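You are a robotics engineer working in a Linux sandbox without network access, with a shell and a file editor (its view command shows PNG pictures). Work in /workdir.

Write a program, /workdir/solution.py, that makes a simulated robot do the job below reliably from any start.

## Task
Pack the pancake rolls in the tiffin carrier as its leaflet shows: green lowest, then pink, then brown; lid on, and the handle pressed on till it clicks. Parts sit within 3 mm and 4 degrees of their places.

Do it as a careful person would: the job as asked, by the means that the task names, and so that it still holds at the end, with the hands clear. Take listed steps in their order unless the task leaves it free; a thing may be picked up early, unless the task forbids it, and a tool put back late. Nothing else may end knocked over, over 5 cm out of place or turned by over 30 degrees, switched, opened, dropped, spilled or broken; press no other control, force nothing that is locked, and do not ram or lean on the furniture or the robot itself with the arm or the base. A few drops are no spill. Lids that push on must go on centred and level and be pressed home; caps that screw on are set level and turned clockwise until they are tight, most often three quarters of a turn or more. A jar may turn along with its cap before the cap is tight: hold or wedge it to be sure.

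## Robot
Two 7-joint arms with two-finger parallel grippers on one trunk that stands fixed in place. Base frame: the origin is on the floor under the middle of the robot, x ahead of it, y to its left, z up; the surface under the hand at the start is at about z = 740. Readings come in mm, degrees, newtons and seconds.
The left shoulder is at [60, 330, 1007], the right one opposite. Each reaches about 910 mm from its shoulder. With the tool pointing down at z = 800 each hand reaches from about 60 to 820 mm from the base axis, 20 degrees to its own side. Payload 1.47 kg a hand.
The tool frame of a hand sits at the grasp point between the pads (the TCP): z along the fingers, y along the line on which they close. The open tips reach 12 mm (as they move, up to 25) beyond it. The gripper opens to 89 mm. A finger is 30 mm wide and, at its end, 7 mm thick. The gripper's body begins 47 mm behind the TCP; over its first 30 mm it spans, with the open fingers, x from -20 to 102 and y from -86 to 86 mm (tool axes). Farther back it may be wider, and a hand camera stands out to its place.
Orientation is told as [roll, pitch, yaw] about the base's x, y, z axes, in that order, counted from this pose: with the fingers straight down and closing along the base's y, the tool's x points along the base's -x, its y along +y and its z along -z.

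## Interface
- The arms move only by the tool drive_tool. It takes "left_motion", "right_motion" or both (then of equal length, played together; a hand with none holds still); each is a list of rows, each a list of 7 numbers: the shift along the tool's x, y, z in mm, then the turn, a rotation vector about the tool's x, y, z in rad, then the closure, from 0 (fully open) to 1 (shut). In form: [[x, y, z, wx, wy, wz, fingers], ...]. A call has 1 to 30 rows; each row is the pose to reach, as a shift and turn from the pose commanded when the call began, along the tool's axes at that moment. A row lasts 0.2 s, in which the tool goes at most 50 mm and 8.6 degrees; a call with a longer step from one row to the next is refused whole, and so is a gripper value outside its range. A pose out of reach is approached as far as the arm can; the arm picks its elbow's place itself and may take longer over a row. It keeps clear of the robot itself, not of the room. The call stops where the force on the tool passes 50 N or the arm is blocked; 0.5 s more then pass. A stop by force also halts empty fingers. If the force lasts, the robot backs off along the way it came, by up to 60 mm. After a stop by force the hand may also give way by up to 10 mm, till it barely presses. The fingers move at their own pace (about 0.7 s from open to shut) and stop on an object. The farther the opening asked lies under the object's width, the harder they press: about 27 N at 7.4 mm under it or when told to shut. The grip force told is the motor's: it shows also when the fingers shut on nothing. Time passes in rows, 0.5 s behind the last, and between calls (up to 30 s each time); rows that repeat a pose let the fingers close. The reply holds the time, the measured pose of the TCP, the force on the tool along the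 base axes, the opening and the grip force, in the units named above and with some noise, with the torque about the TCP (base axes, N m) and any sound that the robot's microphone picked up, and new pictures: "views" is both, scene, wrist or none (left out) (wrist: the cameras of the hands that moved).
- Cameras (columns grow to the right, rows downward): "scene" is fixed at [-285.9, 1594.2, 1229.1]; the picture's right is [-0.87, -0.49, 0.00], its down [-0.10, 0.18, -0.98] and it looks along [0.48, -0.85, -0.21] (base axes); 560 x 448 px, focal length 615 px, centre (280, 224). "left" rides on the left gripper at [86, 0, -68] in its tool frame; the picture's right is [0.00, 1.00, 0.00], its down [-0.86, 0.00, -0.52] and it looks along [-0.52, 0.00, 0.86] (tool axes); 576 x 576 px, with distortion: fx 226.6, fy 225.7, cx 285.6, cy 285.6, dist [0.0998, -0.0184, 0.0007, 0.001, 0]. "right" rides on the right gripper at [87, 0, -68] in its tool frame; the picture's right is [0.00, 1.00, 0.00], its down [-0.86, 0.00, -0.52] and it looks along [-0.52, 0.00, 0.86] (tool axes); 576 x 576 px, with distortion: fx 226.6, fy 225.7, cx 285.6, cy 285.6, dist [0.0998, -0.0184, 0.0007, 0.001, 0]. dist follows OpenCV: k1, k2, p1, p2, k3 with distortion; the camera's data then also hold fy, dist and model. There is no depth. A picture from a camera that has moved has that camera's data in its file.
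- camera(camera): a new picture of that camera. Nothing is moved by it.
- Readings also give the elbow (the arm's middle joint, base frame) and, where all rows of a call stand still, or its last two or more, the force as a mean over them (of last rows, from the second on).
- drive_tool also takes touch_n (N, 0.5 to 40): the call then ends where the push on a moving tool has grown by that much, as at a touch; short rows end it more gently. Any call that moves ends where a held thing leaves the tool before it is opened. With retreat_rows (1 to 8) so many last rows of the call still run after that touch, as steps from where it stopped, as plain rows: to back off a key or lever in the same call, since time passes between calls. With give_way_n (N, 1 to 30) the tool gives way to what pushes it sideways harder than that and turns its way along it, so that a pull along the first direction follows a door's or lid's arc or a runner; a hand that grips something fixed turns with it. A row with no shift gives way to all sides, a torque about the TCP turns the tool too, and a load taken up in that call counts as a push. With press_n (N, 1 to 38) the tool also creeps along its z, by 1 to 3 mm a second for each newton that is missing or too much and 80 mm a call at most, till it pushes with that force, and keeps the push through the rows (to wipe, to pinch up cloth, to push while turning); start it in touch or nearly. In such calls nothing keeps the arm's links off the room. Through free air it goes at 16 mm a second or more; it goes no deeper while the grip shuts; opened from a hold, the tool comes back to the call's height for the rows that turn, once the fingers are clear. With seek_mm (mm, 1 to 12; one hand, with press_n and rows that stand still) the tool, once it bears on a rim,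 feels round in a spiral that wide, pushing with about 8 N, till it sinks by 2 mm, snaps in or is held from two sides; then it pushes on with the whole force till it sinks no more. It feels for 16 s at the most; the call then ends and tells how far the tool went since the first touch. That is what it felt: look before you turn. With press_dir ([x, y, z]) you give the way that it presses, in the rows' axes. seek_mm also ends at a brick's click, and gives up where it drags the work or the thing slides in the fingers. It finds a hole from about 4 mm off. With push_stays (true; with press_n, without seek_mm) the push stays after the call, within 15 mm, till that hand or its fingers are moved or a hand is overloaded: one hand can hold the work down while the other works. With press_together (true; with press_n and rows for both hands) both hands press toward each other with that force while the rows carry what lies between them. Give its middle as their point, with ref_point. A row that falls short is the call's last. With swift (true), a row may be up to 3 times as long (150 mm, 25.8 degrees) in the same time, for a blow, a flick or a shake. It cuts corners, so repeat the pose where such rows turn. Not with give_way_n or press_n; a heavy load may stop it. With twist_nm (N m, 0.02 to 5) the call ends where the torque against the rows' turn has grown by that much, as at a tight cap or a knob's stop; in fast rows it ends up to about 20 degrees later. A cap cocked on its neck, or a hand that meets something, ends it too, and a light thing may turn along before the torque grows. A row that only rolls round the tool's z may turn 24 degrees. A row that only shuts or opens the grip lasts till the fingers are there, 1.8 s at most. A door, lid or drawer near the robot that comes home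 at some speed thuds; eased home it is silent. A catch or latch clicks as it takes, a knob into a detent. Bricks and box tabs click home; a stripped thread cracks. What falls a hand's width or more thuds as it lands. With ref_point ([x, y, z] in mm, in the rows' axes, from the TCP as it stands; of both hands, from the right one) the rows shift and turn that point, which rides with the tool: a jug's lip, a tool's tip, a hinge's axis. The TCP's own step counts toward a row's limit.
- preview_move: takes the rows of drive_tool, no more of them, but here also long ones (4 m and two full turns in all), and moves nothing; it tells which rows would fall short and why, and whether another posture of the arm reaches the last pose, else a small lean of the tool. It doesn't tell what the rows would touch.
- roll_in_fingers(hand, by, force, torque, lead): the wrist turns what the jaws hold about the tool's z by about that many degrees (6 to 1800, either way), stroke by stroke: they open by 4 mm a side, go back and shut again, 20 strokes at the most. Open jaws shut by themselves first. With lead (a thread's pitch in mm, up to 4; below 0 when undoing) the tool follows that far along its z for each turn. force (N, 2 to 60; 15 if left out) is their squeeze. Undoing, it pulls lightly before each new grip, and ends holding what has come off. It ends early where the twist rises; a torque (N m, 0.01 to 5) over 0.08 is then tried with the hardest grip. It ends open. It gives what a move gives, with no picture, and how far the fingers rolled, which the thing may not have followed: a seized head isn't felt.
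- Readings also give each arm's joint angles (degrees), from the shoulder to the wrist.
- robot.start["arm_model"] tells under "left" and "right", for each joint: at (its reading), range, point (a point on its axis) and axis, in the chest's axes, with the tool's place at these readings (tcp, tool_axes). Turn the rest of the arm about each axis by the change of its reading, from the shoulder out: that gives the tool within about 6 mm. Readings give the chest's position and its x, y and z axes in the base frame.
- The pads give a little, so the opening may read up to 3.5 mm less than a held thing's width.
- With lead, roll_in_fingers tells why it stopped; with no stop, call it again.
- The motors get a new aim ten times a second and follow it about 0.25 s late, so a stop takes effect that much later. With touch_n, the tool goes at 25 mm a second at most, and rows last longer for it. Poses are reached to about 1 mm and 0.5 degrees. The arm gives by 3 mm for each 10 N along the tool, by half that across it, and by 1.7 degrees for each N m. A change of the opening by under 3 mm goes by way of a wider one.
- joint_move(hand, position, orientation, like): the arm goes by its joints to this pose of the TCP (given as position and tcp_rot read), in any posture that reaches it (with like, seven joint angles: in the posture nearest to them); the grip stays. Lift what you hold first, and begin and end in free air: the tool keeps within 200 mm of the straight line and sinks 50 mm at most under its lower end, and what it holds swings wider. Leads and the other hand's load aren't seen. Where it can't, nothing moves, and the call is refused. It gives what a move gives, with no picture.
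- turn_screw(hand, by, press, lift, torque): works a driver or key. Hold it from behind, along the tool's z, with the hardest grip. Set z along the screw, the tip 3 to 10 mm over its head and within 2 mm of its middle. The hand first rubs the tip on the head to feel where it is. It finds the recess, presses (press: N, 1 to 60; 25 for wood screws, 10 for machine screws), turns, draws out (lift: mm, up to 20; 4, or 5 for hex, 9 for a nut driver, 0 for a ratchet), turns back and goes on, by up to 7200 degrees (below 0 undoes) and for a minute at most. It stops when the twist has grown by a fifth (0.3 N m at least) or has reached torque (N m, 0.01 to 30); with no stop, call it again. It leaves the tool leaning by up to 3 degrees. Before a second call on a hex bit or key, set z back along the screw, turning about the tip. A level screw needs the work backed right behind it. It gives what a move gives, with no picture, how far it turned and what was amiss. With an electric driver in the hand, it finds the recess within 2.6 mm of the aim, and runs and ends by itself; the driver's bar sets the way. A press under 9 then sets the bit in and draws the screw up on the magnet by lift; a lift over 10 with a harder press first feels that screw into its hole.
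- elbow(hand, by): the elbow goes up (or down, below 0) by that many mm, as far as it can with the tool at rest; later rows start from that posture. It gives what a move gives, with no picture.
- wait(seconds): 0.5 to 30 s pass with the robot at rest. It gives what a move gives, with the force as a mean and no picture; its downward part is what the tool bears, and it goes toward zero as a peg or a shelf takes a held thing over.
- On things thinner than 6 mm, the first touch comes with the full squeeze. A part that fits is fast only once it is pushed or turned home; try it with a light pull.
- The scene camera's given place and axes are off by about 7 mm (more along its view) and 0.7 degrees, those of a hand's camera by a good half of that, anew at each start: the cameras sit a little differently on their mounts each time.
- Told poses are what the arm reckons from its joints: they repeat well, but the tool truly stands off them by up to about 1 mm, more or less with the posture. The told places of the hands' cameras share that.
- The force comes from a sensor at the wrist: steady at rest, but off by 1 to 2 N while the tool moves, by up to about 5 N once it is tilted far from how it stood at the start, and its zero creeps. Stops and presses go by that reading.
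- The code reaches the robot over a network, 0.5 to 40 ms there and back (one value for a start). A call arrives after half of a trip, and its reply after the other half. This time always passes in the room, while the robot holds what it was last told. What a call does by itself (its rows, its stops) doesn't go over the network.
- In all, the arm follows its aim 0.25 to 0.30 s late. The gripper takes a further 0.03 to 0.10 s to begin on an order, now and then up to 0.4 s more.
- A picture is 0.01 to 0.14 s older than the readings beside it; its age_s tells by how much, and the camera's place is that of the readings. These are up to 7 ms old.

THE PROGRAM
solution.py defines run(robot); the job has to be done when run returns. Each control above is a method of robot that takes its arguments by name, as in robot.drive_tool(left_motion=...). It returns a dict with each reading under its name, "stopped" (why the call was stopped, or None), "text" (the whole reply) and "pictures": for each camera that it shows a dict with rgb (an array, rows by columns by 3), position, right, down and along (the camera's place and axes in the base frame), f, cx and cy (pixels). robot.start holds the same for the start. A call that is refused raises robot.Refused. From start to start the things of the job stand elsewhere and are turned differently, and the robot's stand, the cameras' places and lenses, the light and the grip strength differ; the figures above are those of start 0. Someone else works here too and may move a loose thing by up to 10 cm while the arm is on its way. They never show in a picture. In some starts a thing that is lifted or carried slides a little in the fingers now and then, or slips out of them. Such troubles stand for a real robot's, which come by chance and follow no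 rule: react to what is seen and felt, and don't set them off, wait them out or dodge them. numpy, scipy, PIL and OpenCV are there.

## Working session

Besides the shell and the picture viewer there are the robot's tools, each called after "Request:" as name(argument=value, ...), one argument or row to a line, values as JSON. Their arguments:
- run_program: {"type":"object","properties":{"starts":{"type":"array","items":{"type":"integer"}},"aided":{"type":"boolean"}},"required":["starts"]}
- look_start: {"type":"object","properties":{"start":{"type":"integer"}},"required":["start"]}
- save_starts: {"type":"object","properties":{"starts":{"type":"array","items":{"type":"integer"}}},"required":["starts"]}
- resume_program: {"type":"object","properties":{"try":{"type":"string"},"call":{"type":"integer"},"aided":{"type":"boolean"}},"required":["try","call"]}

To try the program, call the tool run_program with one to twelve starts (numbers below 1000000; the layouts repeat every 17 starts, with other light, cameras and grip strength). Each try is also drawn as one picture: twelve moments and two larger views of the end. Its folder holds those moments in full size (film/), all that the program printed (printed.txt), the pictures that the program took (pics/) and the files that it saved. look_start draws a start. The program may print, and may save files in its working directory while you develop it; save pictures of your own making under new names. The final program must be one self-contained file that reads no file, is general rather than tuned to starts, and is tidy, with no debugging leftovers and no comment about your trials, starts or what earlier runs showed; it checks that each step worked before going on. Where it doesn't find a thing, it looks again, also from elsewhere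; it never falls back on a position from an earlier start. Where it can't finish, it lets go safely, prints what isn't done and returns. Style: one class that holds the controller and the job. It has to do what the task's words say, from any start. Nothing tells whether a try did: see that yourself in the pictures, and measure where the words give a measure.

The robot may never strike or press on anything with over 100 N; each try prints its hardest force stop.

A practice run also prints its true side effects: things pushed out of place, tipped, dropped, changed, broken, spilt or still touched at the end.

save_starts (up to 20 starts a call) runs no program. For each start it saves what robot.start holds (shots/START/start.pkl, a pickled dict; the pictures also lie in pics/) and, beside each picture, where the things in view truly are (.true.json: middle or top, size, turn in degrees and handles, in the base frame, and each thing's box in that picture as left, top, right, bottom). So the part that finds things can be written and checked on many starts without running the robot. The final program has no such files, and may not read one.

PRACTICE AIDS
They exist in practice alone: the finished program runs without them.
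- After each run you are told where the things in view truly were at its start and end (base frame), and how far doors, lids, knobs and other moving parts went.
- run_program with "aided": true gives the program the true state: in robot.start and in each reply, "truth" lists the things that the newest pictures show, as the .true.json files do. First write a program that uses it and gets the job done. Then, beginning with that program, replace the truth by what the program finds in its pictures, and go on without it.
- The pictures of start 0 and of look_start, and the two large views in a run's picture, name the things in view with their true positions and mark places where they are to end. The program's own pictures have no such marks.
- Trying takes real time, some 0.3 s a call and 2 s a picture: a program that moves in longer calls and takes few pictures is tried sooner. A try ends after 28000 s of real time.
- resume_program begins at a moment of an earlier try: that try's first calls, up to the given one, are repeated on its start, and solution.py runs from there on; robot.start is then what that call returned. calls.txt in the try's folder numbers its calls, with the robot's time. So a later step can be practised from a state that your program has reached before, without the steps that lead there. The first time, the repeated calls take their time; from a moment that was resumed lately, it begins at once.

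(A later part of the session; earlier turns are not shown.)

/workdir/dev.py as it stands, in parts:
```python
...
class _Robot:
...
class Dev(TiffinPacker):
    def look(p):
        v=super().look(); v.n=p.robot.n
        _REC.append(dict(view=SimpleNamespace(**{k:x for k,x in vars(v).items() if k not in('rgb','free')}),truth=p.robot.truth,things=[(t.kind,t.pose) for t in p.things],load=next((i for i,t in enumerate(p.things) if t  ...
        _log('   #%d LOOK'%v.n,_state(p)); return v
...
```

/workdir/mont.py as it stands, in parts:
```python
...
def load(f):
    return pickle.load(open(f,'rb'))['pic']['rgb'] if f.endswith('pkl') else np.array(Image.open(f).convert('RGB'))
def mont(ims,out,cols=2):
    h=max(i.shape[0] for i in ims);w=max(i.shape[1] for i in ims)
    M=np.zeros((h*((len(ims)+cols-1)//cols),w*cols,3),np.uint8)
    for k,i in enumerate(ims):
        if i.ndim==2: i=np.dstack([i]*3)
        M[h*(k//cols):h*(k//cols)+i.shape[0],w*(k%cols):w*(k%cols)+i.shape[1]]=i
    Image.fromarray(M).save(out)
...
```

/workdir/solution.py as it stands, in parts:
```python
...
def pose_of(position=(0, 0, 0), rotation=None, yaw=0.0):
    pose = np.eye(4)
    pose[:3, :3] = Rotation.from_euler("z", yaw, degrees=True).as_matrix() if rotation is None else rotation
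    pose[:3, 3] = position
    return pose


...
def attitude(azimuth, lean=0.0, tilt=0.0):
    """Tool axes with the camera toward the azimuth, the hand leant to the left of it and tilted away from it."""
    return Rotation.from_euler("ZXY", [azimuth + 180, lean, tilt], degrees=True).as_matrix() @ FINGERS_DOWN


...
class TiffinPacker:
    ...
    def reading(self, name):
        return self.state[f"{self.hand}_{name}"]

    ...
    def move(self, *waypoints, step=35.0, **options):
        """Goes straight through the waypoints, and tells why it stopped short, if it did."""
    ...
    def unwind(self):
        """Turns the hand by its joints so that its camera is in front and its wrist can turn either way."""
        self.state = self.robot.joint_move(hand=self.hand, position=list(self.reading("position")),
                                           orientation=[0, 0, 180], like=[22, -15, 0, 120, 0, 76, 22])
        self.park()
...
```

Request:
run_program(
  starts=[0,1,10],
  aided=true,
)

```text
start 0: the program ran to its end; ended at 37 s after 19 calls; force stops 0; side effects: none; picture: runs/010_start0/film.png
truly, at the start (base frame, mm): carrier frame middle [485.0, 60.0, 830.0], turned -86.0 degrees; enamel tin middle [543.0, 280.0, 766.0], turned -135.0 degrees; green pancake roll middle [745.0, 44.0, 752.0], turned 74.0 degrees; green pancake roll middle [579.0, -120.0, 756.0], turned 148.0 degrees; green pancake roll middle [325.0, -117.0, 752.0], turned 90.0 degrees; enamel tin middle [543.0, 460.0, 766.0], turned -135.0 degrees; pink pancake roll middle [518.0, -206.0, 756.0], turned -161.0 degrees; pink pancake roll middle [424.0, -350.0, 752.0], turned -21.0 degrees; pink pancake roll middle [651.0, -218.0, 756.0], turned -77.0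 degrees; enamel tin middle [717.0, 280.0, 766.0], turned -135.0 degrees; brown pancake roll middle [687.0, -423.0, 752.0], turned 39.0 degrees; brown pancake roll middle [619.0, 88.0, 752.0], turned -96.0 degrees; brown pancake roll middle [587.0, -305.0, 756.0], turned -20.0 degrees; enamel lid middle [717.0, 460.0, 762.0], turned -90.0 degrees; carrier handle middle [728.0, -220.0, 778.0], turned -90.0 degrees; white parts tray middle [618.0, -220.0, 746.0], turned -90.0 degrees
truly, at the end (base frame, mm): carrier frame middle [485.0, 60.0, 830.0], turned -86.0 degrees; enamel tin middle [543.0, 280.0, 766.0], turned -135.0 degrees; green pancake roll middle [745.0, 44.0, 752.0], turned 74.0 degrees; green pancake roll middle [579.0, -120.0, 756.0], turned 148.0 degrees; green pancake roll middle [325.0, -117.0, 752.0], turned 90.0 degrees; enamel tin middle [543.0, 460.0, 766.0], turned -135.0 degrees; pink pancake roll middle [518.0, -206.0, 756.0], turned -161.0 degrees; pink pancake roll middle [424.0, -350.0, 752.0], turned -21.0 degrees; pink pancake roll middle [651.0, -218.0, 756.0], turned -77.0 degrees; enamel tin middle [717.0, 280.0, 766.0], turned -135.0 degrees; brown pancake roll middle [687.0, -423.0, 752.0], turned 39.0 degrees; brown pancake roll middle [619.0, 88.0, 752.0], turned -96.0 degrees; brown pancake roll middle [587.0, -305.0, 756.0], turned -20.0 degrees; enamel lid middle [717.0, 460.0, 762.0], turned -90.0 degrees; carrier handle middle [728.0, -220.0, 778.0], turned -90.0 degrees; white parts tray middle [618.0, -220.0, 746.0], turned -90.0 degrees
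Not done: tin, green, tin, pink, tin, brown, lid, handle (the hand did not get there (stopped in row 6 (right hand): the arm was blocked; the commanded pose is now the measured one)).
ution.py", line 1262, in run
    p.pack()
    ~~~~~~^^
  File "solution.py", line 1201, in pack
    self.park()
    ~~~~~~~~~^^
  File "solution.py", line 501, in park
    self.travel(pose_of(SHOULDER[self.hand] + [280, 30 * SIDE[self.hand], 40], attitude(0)))
    ~~~~~~~~~~~^^^^^^^^^^^^^^^^^^^^^^^^^^^^^^^^^^^^^^^^^^^^^^^^^^^^^^^^^^^^^^^^^^^^^^^^^^^^^
  File "solution.py", line 498, in travel
    raise RuntimeError(f"the hand did not get there ({stopped})")
RuntimeError: the hand did not get there (stopped in row 3 (right hand): the arm was blocked; the commanded pose is now the measured one)

start 1: the program ran to its end; ended at 15 s after 6 calls; force stops 0; side effects: none; picture: runs/010_start1/film.png
truly, at the start (base frame, mm): carrier frame middle [652.0, 112.0, 830.0], turned -96.0 degrees; enamel tin middle [593.0, 330.0, 766.0], turned -135.0 degrees; green pancake roll middle [494.0, 121.0, 752.0], turned -23.0 degrees; green pancake roll middle [559.0, -262.0, 756.0], turned -27.0 degrees; green pancake roll middle [776.0, 116.0, 752.0], turned 63.0 degrees; enamel tin middle [593.0, 510.0, 766.0], turned -135.0 degrees; pink pancake roll middle [628.0, -51.0, 756.0], turned 68.0 degrees; pink pancake roll middle [648.0, -153.0, 756.0], turned -108.0 degrees; pink pancake roll middle [765.0, -297.0, 756.0], turned 9.0 degrees; enamel tin middle [767.0, 330.0, 766.0], turned -135.0 degrees; brown pancake roll middle [411.0, -93.0, 752.0], turned 49.0 degrees; brown pancake roll middle [476.0, 35.0, 752.0], turned 137.0 degrees; brown pancake roll middle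 [404.0, -312.0, 752.0], turned 0.0 degrees; enamel lid middle [767.0, 510.0, 762.0], turned -90.0 degrees; carrier handle middle [719.0, -108.0, 778.0], turned -79.0 degrees; white parts tray middle [668.0, -170.0, 746.0], turned -90.0 degrees
truly, at the end (base frame, mm): carrier frame middle [652.0, 112.0, 830.0], turned -96.0 degrees; enamel tin middle [593.0, 330.0, 766.0], turned -135.0 degrees; green pancake roll middle [494.0, 121.0, 752.0], turned -23.0 degrees; green pancake roll middle [559.0, -262.0, 756.0], turned -27.0 degrees; green pancake roll middle [776.0, 116.0, 752.0], turned 63.0 degrees; enamel tin middle [593.0, 510.0, 766.0], turned -135.0 degrees; pink pancake roll middle [628.0, -51.0, 756.0], turned 68.0 degrees; pink pancake roll middle [648.0, -153.0, 756.0], turned -108.0 degrees; pink pancake roll middle [765.0, -297.0, 756.0], turned 9.0 degrees; enamel tin middle [767.0, 330.0, 766.0], turned -135.0 degrees; brown pancake roll middle [411.0, -93.0, 752.0], turned 49.0 degrees; brown pancake roll middle [476.0, 35.0, 752.0], turned 137.0 degrees; brown pancake roll middle [404.0, -312.0, 752.0], turned 0.0 degrees; enamel lid middle [767.0, 510.0, 762.0], turned -90.0 degrees; carrier handle middle [719.0, -108.0, 778.0], turned -79.0 degrees; white parts tray middle [668.0, -170.0, 746.0], turned -90.0 degrees
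Not done: tin, green, tin, pink, tin, brown, lid, handle (the hand did not get there (stopped in row 7 (right hand): the arm was blocked; the commanded pose is now the measured one)).
  p.pack()
    ~~~~~~^^
  File "solution.py", line 1201, in pack
    self.park()
    ~~~~~~~~~^^
  File "solution.py", line 501, in park
    self.travel(pose_of(SHOULDER[self.hand] + [280, 30 * SIDE[self.hand], 40], attitude(0)))
    ~~~~~~~~~~~^^^^^^^^^^^^^^^^^^^^^^^^^^^^^^^^^^^^^^^^^^^^^^^^^^^^^^^^^^^^^^^^^^^^^^^^^^^^^
  File "solution.py", line 498, in travel
    raise RuntimeError(f"the hand did not get there ({stopped})")
RuntimeError: the hand did not get there (stopped in row 4 (right hand): the arm was blocked (forearm on something outside); the commanded pose is now the measured one)

start 10: the program ran to its end; ended at 37 s after 19 calls; force stops 0; side effects: none; picture: runs/010_start10/film.png
truly, at the start (base frame, mm): carrier frame middle [723.0, 63.0, 830.0], turned 94.0 degrees; enamel tin middle [593.0, 280.0, 766.0], turned -135.0 degrees; green pancake roll middle [568.0, -106.0, 756.0], turned -3.0 degrees; green pancake roll middle [562.0, -292.0, 756.0], turned 132.0 degrees; green pancake roll middle [675.0, -191.0, 756.0], turned 1.0 degrees; enamel tin middle [593.0, 460.0, 766.0], turned -135.0 degrees; pink pancake roll middle [495.0, 68.0, 752.0], turned -85.0 degrees; pink pancake roll middle [457.0, -214.0, 752.0], turned 84.0 degrees; pink pancake roll middle [676.0, -287.0, 756.0], turned -139.0 degrees; enamel tin middle [767.0, 280.0, 766.0], turned -135.0 degrees; brown pancake roll middle [568.0, -220.0, 756.0], turned -1.0 degrees; brown pancake roll middle [765.0, -153.0, 756.0], turned 50.0 degrees; brown pancake roll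 middle [585.0, -357.0, 756.0], turned 3.0 degrees; enamel lid middle [767.0, 460.0, 762.0], turned -90.0 degrees; carrier handle middle [763.0, -336.0, 776.0], turned -103.0 degrees; white parts tray middle [668.0, -220.0, 746.0], turned -90.0 degrees
truly, at the end (base frame, mm): carrier frame middle [723.0, 63.0, 830.0], turned 94.0 degrees; enamel tin middle [593.0, 280.0, 766.0], turned -135.0 degrees; green pancake roll middle [568.0, -106.0, 756.0], turned -3.0 degrees; green pancake roll middle [562.0, -292.0, 756.0], turned 132.0 degrees; green pancake roll middle [675.0, -191.0, 756.0], turned 1.0 degrees; enamel tin middle [593.0, 460.0, 766.0], turned -135.0 degrees; pink pancake roll middle [495.0, 68.0, 752.0], turned -85.0 degrees; pink pancake roll middle [457.0, -214.0, 752.0], turned 84.0 degrees; pink pancake roll middle [676.0, -287.0, 756.0], turned -139.0 degrees; enamel tin middle [767.0, 280.0, 766.0], turned -135.0 degrees; brown pancake roll middle [568.0, -220.0, 756.0], turned -1.0 degrees; brown pancake roll middle [765.0, -153.0, 756.0], turned 50.0 degrees; brown pancake roll middle [585.0, -357.0, 756.0], turned 3.0 degrees; enamel lid middle [767.0, 460.0, 762.0], turned -90.0 degrees; carrier handle middle [763.0, -336.0, 776.0], turned -103.0 degrees; white parts tray middle [668.0, -220.0, 746.0], turned -90.0 degrees
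Not done: tin, green, tin, pink, tin, brown, lid, handle (the hand did not get there (stopped in row 7 (right hand): the arm was blocked; the commanded pose is now the measured one)).
ution.py", line 1262, in run
    p.pack()
    ~~~~~~^^
  File "solution.py", line 1201, in pack
    self.park()
    ~~~~~~~~~^^
  File "solution.py", line 501, in park
    self.travel(pose_of(SHOULDER[self.hand] + [280, 30 * SIDE[self.hand], 40], attitude(0)))
    ~~~~~~~~~~~^^^^^^^^^^^^^^^^^^^^^^^^^^^^^^^^^^^^^^^^^^^^^^^^^^^^^^^^^^^^^^^^^^^^^^^^^^^^^
  File "solution.py", line 498, in travel
    raise RuntimeError(f"the hand did not get there ({stopped})")
RuntimeError: the hand did not get there (stopped in row 4 (right hand): the arm was blocked; the commanded pose is now the measured one)
```

```bash
cd /workdir && cut -c1-260 runs/010_start0/log.txt | head -40; cut -c1-260 runs/010_start1/log.txt | head -12; python - <<'E'
import pickle,numpy as np
d=pickle.load(open('shots/0/start.pkl','rb'))
import json
print(json.dumps(d['arm_model']['right']))
E
```

```text
> survey 
     #1 t4 joint l 0 {'position': [430.2, 170.2, 1040.5], 'orientation': [0, 0, 180], 'like': [22, -15, 0, 120, 0, 76, 22]} [ 430.2  170.3 1040.4] [   0.2   -0.1 -179.8] F [0.1 0.1 0.1] w 88.9 0.1 J [ 21 -14   2 120   0  74  22] 
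     #2 t7 drive l 10  [ 340.7  359.8 1047.2] [ -0.1  -0.2 180. ] F [ 0.  -0.5  0. ] w 88.9 0.1 J [ 12 -40 -13 137  -8  82   3] 
     #3 t11 joint r 0 {'position': [425.6, -181.9, 1074.3], 'orientation': [0, 0, 180], 'like': [22, -15, 0, 120, 0, 76, 22]} [ 425.2 -181.6 1074.3] [  0.    0.1 180. ] F [ 0.   0.  -0.1] w 88.9 0.0 J [ 22 -16   0 116   0  80  22] 
     #4 t13 drive r 9  [ 340.1 -360.4 1046.8] [  -0.1    0.1 -180. ] F [ 0.2 -0.3 -0.4] w 88.9 0.1 J [ 13 -40 -13 137  -8  82   3] 
     #5 t18 drive r 18  [ 549.3 -273.8  989.3] [ -0.2  22.1 -80.2] F [ 0.3 -0.1  0.2] w 88.9 0.1 J [  40    9  -46  105   29   76 -115] 
   #6 LOOK frame [485.0, 60.0] -86 
     #7 t21 drive r 13  [ 508.9 -260.8 1012.8] [   0.1    3.1 -150. ] F [ 0.1 -0.1 -0.4] w 88.9 0.0 J [ 46  -8 -36 117  -4  66 -17] 
   #8 LOOK frame [485.0, 60.0] -86 
     #9 t23 drive r 9  [ 516.  -199.8  983.7] [   0.    27.7 -179.9] F [-0.2 -0.2  0.1] w 88.9 0.1 J [ 36 -16 -18 139 -25  31  37] 
   #10 LOOK frame [485.0, 60.0] -86 
     #11 t25 drive r 5  [ 531.  -144.8  996.8] [-23.5  20.5 171.6] F [ 0.  -0.4 -0.2] w 88.9 0.1 J [ 51 -12 -31 135  11  28  14] 
   #12 LOOK frame [485.0, 60.0] -86 
     #13 t28 drive r 15  [ 526.1 -130.7  987.6] [ 0.2 25.3 99.9] F [ 0.   0.  -0.2] w 88.9 0.1 J [ 36  13  -3  97 -22  80 119] 
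   #14 LOOK frame [485.0, 60.0] -86 
     #15 t32 drive r 14  [ 467.6 -237.1  996.2] [ 20.9  18.8 177. ] F [ 0.2  0.  -0.3] w 88.9 0.0 J [ 37 -16 -10 132 -34  62  49] 
   #16 LOOK frame [485.0, 60.0] -86 
     #17 t34 drive r 9  [ 394.  -307.4 1025.6] [  8.6   8.6 177.2] F [ 0.   0.  -0.4] w 88.9 0.1 J [ 35 -36 -19 139 -23  72  29] ['the right forearm leant on something, up to 31 N', 'stops so far: 1', 'stopped in row 6 (right hand): the arm was blocked; the co
!! survey RuntimeError('the hand did not get there (stopped in row 6 (right hand): the arm was blocked; the commanded pose is now the measured one)')
     #18 t37 drive r 6  [ 388.8 -310.4 1026. ] [  8.3   7.5 177.6] F [-0.1 -0.2 -0.3] w 88.9 0.0 J [ 31 -36 -16 139 -21  72  26] ['the right forearm leant on something, up to 61 N', 'hardest press of base, trunk or arm so far: 59 N', 'stops so far: 2', 'stoppe
Traceback (most recent call last):
  File "solution.py", line 1262, in run
    p.pack()
    ~~~~~~^^
  File "solution.py", line 1201, in pack
    self.park()
    ~~~~~~~~~^^
  File "solution.py", line 501, in park
    self.travel(pose_of(SHOULDER[self.hand] + [280, 30 * SIDE[self.hand], 40], attitude(0)))
    ~~~~~~~~~~~^^^^^^^^^^^^^^^^^^^^^^^^^^^^^^^^^^^^^^^^^^^^^^^^^^^^^^^^^^^^^^^^^^^^^^^^^^^^^
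  File "solution.py", line 498, in travel
    raise RuntimeError(f"the hand did not get there ({stopped})")
RuntimeError: the hand did not get there (stopped in row 3 (right hand): the arm was blocked; the commanded pose is now the measured one)

END frame [485.0, 60.0] -86  ['#17 the hand did not get there (stopped in row 6 (right hand): the arm was'] calls 19 pics 6 t 36.7 cpu 1 elbow -421.0
> survey 
     #1 t4 joint l 0 {'position': [431.4, 169.4, 1026.7], 'orientation': [0, 0, 180], 'like': [22, -15, 0, 120, 0, 76, 22]} [ 431.5  169.7 1026.8] [  0.1   0.1 180. ] F [ 0.2  0.  -0.1] w 88.7 0.1 J [ 22 -14   0 122   0  72  23] 
     #2 t7 drive l 10  [ 340.3  359.6 1047.1] [  0.1   0.1 179.8] F [ 0.2 -0.3 -0.1] w 88.7 0.0 J [ 12 -40 -13 137  -8  82   3] 
     #3 t11 joint r 0 {'position': [427.2, -177.6, 1064.1], 'orientation': [0, 0, 180], 'like': [22, -15, 0, 120, 0, 76, 22]} [ 427.  -177.9 1064.2] [   0.1    0.  -180. ] F [ 0.1 -0.1  0. ] w 88.7 0.2 J [ 20 -15   2 117   0  78  22] 
     #4 t13 drive r 9  [ 373.7 -289.9 1051.8] [   0.2   -0.2 -179.9] F [-0.1 -0.2  0.3] w 88.7 0.0 J [ 16 -32  -6 132  -3  80  10] ['the right forearm leant on something, up to 22 N', 'stops so far: 1', 'stopped in row 7 (right hand): the arm was blocked; the 
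!! survey RuntimeError('the hand did not get there (stopped in row 7 (right hand): the arm was blocked; the commanded pose is now the measured one)')
     #5 t15 drive r 6  [ 367.8 -302.1 1049.7] [   0.4   -0.4 -179.9] F [ 0.1  0.  -0.1] w 88.7 0.0 J [ 11 -33  -4 133  -2  80   7] ['the right forearm leant on something, up to 49 N', 'hardest press of base, trunk or arm so far: 46 N', 'stops so far: 2', 'stop
Traceback (most recent call last):
  File "solution.py", line 1262, in run
    p.pack()
    ~~~~~~^^
  File "solution.py", line 1201, in pack
{"at": [56.95, -19.3, -29.14, 116.06, -9.36, 81.05, -149.36], "range": [[-175.0, 175.0], [-116.0, 118.0], [-175.0, 175.0], [-3.0, 181.0], [-175.0, 175.0], [-95.0, 178.0], [-175.0, 175.0]], "point": [[60.0, -330.0, 0.0], [60.0, -330.0, 0.0], [7.2, -411.2, 276.5], [52.2, -388.8, 291.7], [359.9, -221.1, 314.0], [359.9, -221.1, 314.0], [425.3, -182.3, 217.1]], "axis": [[0.0, 0.0, 1.0], [-0.8382, 0.5454, 0.0], [-0.1803, -0.277, 0.9438], [-0.4815, 0.8616, 0.1609], [0.8497, 0.5039, -0.1553], [-0.51, 0.8602, 0.0002], [0.0001, 0.0003, -1.0]], "slides": [false, false, false, false, false, false, false], "tcp": [425.3, -182.2, 67.3], "tool_axes": [[-1.0, -0.0004, -0.0001], [-0.0004, 1.0, 0.0003], [0.0001, 0.0003, -1.0]]}
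```

View /workdir/runs/010_start1/film.png

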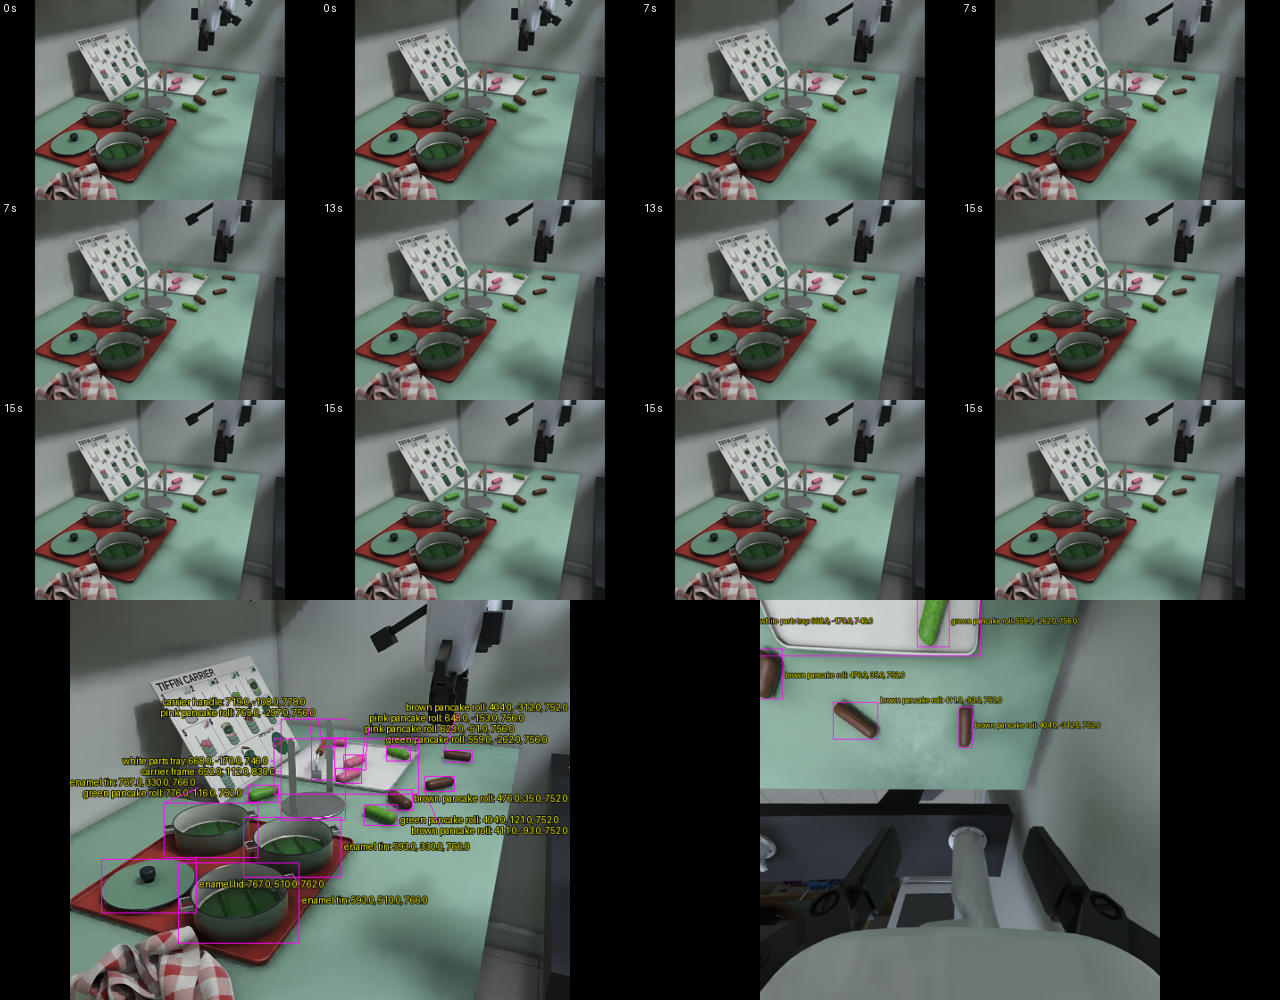

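```bash
cd /workdir && cat > /tmp/room.py <<'E'

def run(robot):
    p=Dev(_Robot(robot))
    p.hand='left'; p.unwind()
    for pos,az,t in (([560,250,1080],0,70),([620,200,1200],-20,100),([560,200,1000],-10,80),([560,120,1150],-60,100),([500,60,1180],-90,100),([420,80,1180],-120,90),([360,80,1150],-140,80),([300,50,1050],-120,75),([420,200,1100],-60,40)):
        p.move(pose_of(pos,attitude(az,0,t))); p.look()
    p.move(pose_of([400,360,1050],attitude(0)))
    p.hand='right'
    p.state = p.robot.joint_move(hand=p.hand, position=list(p.reading("position")), orientation=[0, 0, 180], like=[22, -15, 0, 120, 0, 76, 22])
    for pos,az,t in (([560,-200,1080],0,70),([620,-200,1200],0,100),([560,-250,1100],-25,75),([620,-200,1000],0,20)):
        p.move(pose_of(pos,attitude(az,0,t))); p.look()
    p.hand='left'
    for pos,az,t in (([500,60,1180],-90,100),([420,80,1180],-120,90),([300,50,1050],-120,75)):
        p.move(pose_of(pos,attitude(az,0,t))); p.look()
    p.robot.camera(camera='scene')
    pickle.dump(_REC,open('rec.pkl','wb'))
E
cat src/*.py dev.py /tmp/room.py > solution.py
```

```text
(no output)
```

Request:
run_program(
  starts=[1],
  aided=true,
)

```text
start 1: the program ran to its end; ended at 52 s after 37 calls; force stops 0; side effects: none; picture: runs/011_start1/film.png
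truly, at the start (base frame, mm): carrier frame middle [652.0, 112.0, 830.0], turned -96.0 degrees; enamel tin middle [593.0, 330.0, 766.0], turned -135.0 degrees; green pancake roll middle [494.0, 121.0, 752.0], turned -23.0 degrees; green pancake roll middle [559.0, -262.0, 756.0], turned -27.0 degrees; green pancake roll middle [776.0, 116.0, 752.0], turned 63.0 degrees; enamel tin middle [593.0, 510.0, 766.0], turned -135.0 degrees; pink pancake roll middle [628.0, -51.0, 756.0], turned 68.0 degrees; pink pancake roll middle [648.0, -153.0, 756.0], turned -108.0 degrees; pink pancake roll middle [765.0, -297.0, 756.0], turned 9.0 degrees; enamel tin middle [767.0, 330.0, 766.0], turned -135.0 degrees; brown pancake roll middle [411.0, -93.0, 752.0], turned 49.0 degrees; brown pancake roll middle [476.0, 35.0, 752.0], turned 137.0 degrees; brown pancake roll middle [404.0, -312.0, 752.0], turned 0.0 degrees; enamel lid middle [767.0, 510.0, 762.0], turned -90.0 degrees; carrier handle middle [719.0, -108.0, 778.0], turned -79.0 degrees; white parts tray middle [668.0, -170.0, 746.0], turned -90.0 degrees
truly, at the end (base frame, mm): carrier frame middle [652.0, 112.0, 830.0], turned -96.0 degrees; enamel tin middle [593.0, 330.0, 766.0], turned -135.0 degrees; green pancake roll middle [494.0, 121.0, 752.0], turned -23.0 degrees; green pancake roll middle [559.0, -262.0, 756.0], turned -27.0 degrees; green pancake roll middle [776.0, 116.0, 752.0], turned 63.0 degrees; enamel tin middle [593.0, 510.0, 766.0], turned -135.0 degrees; pink pancake roll middle [628.0, -51.0, 756.0], turned 68.0 degrees; pink pancake roll middle [648.0, -153.0, 756.0], turned -108.0 degrees; pink pancake roll middle [765.0, -297.0, 756.0], turned 9.0 degrees; enamel tin middle [767.0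, 330.0, 766.0], turned -135.0 degrees; brown pancake roll middle [411.0, -93.0, 752.0], turned 49.0 degrees; brown pancake roll middle [476.0, 35.0, 752.0], turned 137.0 degrees; brown pancake roll middle [404.0, -312.0, 752.0], turned 0.0 degrees; enamel lid middle [767.0, 510.0, 762.0], turned -90.0 degrees; carrier handle middle [719.0, -108.0, 778.0], turned -79.0 degrees; white parts tray middle [668.0, -170.0, 746.0], turned -90.0 degrees
```

```bash
cd /workdir && cat mont.py; ls runs/011_start1/pics | grep png | tr '\n' ' '; grep -v LOOK runs/011_start1/log.txt | cut -c1-170; python - <<'E'
from mont import *
import glob
mont([load(f) for f in sorted(glob.glob('runs/011_start1/pics/*.png')) if '000' not in f and 'scene' not in f],'/tmp/a.png',4)
E
```

```text
import sys,pickle,numpy as np,cv2
from PIL import Image
def load(f):
    return pickle.load(open(f,'rb'))['pic']['rgb'] if f.endswith('pkl') else np.array(Image.open(f).convert('RGB'))
def mont(ims,out,cols=2):
    h=max(i.shape[0] for i in ims);w=max(i.shape[1] for i in ims)
    M=np.zeros((h*((len(ims)+cols-1)//cols),w*cols,3),np.uint8)
    for k,i in enumerate(ims):
        if i.ndim==2: i=np.dstack([i]*3)
        M[h*(k//cols):h*(k//cols)+i.shape[0],w*(k%cols):w*(k%cols)+i.shape[1]]=i
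    Image.fromarray(M).save(out)
if __name__=='__main__': mont([load(f) for f in sys.argv[3:]],sys.argv[1],int(sys.argv[2]))
000_left.png 000_right.png 000_scene.png 005_left.png 007_left.png 010_left.png 012_left.png 014_left.png 017_left.png 019_left.png 021_left.png 024_left.png 029_right.png 031_right.png 034_right.png 036_right.png 039_left.png 041_left.png 043_left.png 044_scene.png      #1 t4 joint l 0 {'position': [431.4, 169.4, 1026.7], 'orientation': [0, 0, 180], 'like': [22, -15, 0, 120, 0, 76, 22]} [ 431.5  169.2 1026.9] [ -0.1   0.2 179.9] F [
     #2 t7 drive l 10  [ 339.2  359.9 1046.5] [  0.2  -0.1 179.9] F [ 0.2 -0.3 -0.1] w 88.7 0.0 J [ 11 -40 -12 137  -7  82   2] 
     #3 t10 drive l 11  [ 561.   250.7 1080. ] [  -0.1   69.8 -179.9] F [-0.1  1.3 -0.6] w 88.7 0.1 J [-44 -28  48 154 -14 -26  32] 
     #5 t12 drive l 8  [ 619.7  200.1 1199.9] [-178.9   80.2  -19. ] F [ 0.   2.1 -0.9] w 88.7 0.0 J [-61   9  71 137 -12 -59   0] 
     #7 t14 drive l 7  [560.5 199.3 999.5] [  0.2  80.2 170.3] F [ 0.   1.4 -1.1] w 88.7 0.1 J [-37  24  62 154  16 -71 -25] 
     #9 t17 drive l 11  [ 560.2  120.8 1150. ] [-179.1   79.8  -59.2] F [ 0.3  1.7 -1.2] w 88.7 0.1 J [-61  43  71 126 -75 -49  16] 
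     #11 t18 drive l 6  [ 500.2   59.6 1180.3] [179.   79.7 -91.1] F [ 0.4  1.7 -1.1] w 88.7 0.0 J [ -42   46   64   99 -108  -62   54] 
     #13 t20 drive l 7  [ 419.7   79.5 1180.1] [ 64.4  89.6 124.5] F [ 0.5  1.1 -0.6] w 88.7 0.1 J [ -27   46   57   79 -129  -88   76] 
     #15 t22 drive l 5  [ 360.3   80.3 1150.3] [-1.6 79.7 38.3] F [ 0.3  0.7 -0.5] w 88.7 0.0 J [ -22   53   71   74 -151  -94   83] 
     #17 t24 drive l 5  [ 299.3   49.5 1049.8] [ 0.7 75.1 60.9] F [ 0.4  0.8 -0.7] w 88.7 0.0 J [ -48   47   78  117 -146  -60   67] 
     #19 t27 drive l 14  [ 420.3  200.4 1100.4] [  0.   40.1 119.9] F [ 0.6  0.6 -1. ] w 88.7 0.0 J [-123   16  130  111 -156  -57  116] 
     #21 t30 drive l 15  [ 406.6  308.6 1065.8] [  1.   13.1 160.9] F [ 0.3  0.1 -0.4] w 88.7 0.1 J [-167    6  167  106 -176  -68  160] ['left hand out of reach, approac
     #22 t34 joint r 0 {'position': [427.3, -177.6, 1064.1], 'orientation': [0, 0, 180], 'like': [22, -15, 0, 120, 0, 76, 22]} [ 427.5 -177.8 1064.3] [ -0.1  -0.1 179.9] 
     #23 t36 drive r 11  [ 559.6 -199.2 1079.5] [   0.7   70.2 -179.2] F [-1.2 -4.1  1.1] w 88.7 0.0 J [-56 -41  58 149 -37 -26  66] 
     #25 t38 drive r 5  [ 619.9 -200.7 1200.2] [-179.5   80.3    0.5] F [-2.8 -6.2  2.6] w 88.7 0.1 J [-85 -61  74 138  -5 -49  64] 
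     #27 t40 drive r 8  [ 560.8 -250.1 1099.7] [ -0.2  75.3 154.7] F [-0.8 -5.3  1.9] w 88.7 0.1 J [-58 -57  66 147 -10  -2  63] 
     #29 t43 drive r 12  [ 619.6 -198.8 1000.3] [ -0.3  20.  179.9] F [ 0.2 -1.1 -0.2] w 88.7 0.1 J [-34   8  51 111 -16  45  25] 
     #31 t48 drive l 22  [ 499.5   60.5 1181.2] [-179.    79.7  -89. ] F [ 0.5  1.5 -1.3] w 88.7 0.0 J [ -44   50   69   99 -113  -59   56] 
     #33 t50 drive l 7  [ 419.9   80.1 1179.8] [102.2  89.7 162.1] F [ 0.4  1.1 -0.9] w 88.7 0.1 J [ -28   48   61   78 -131  -86   77] 
     #35 t52 drive l 7  [ 300.4   49.7 1050. ] [-0.3 75.  59.9] F [ 0.6  0.9 -0.7] w 88.7 0.0 J [ -44   37   68  119 -136  -66   57] 
```

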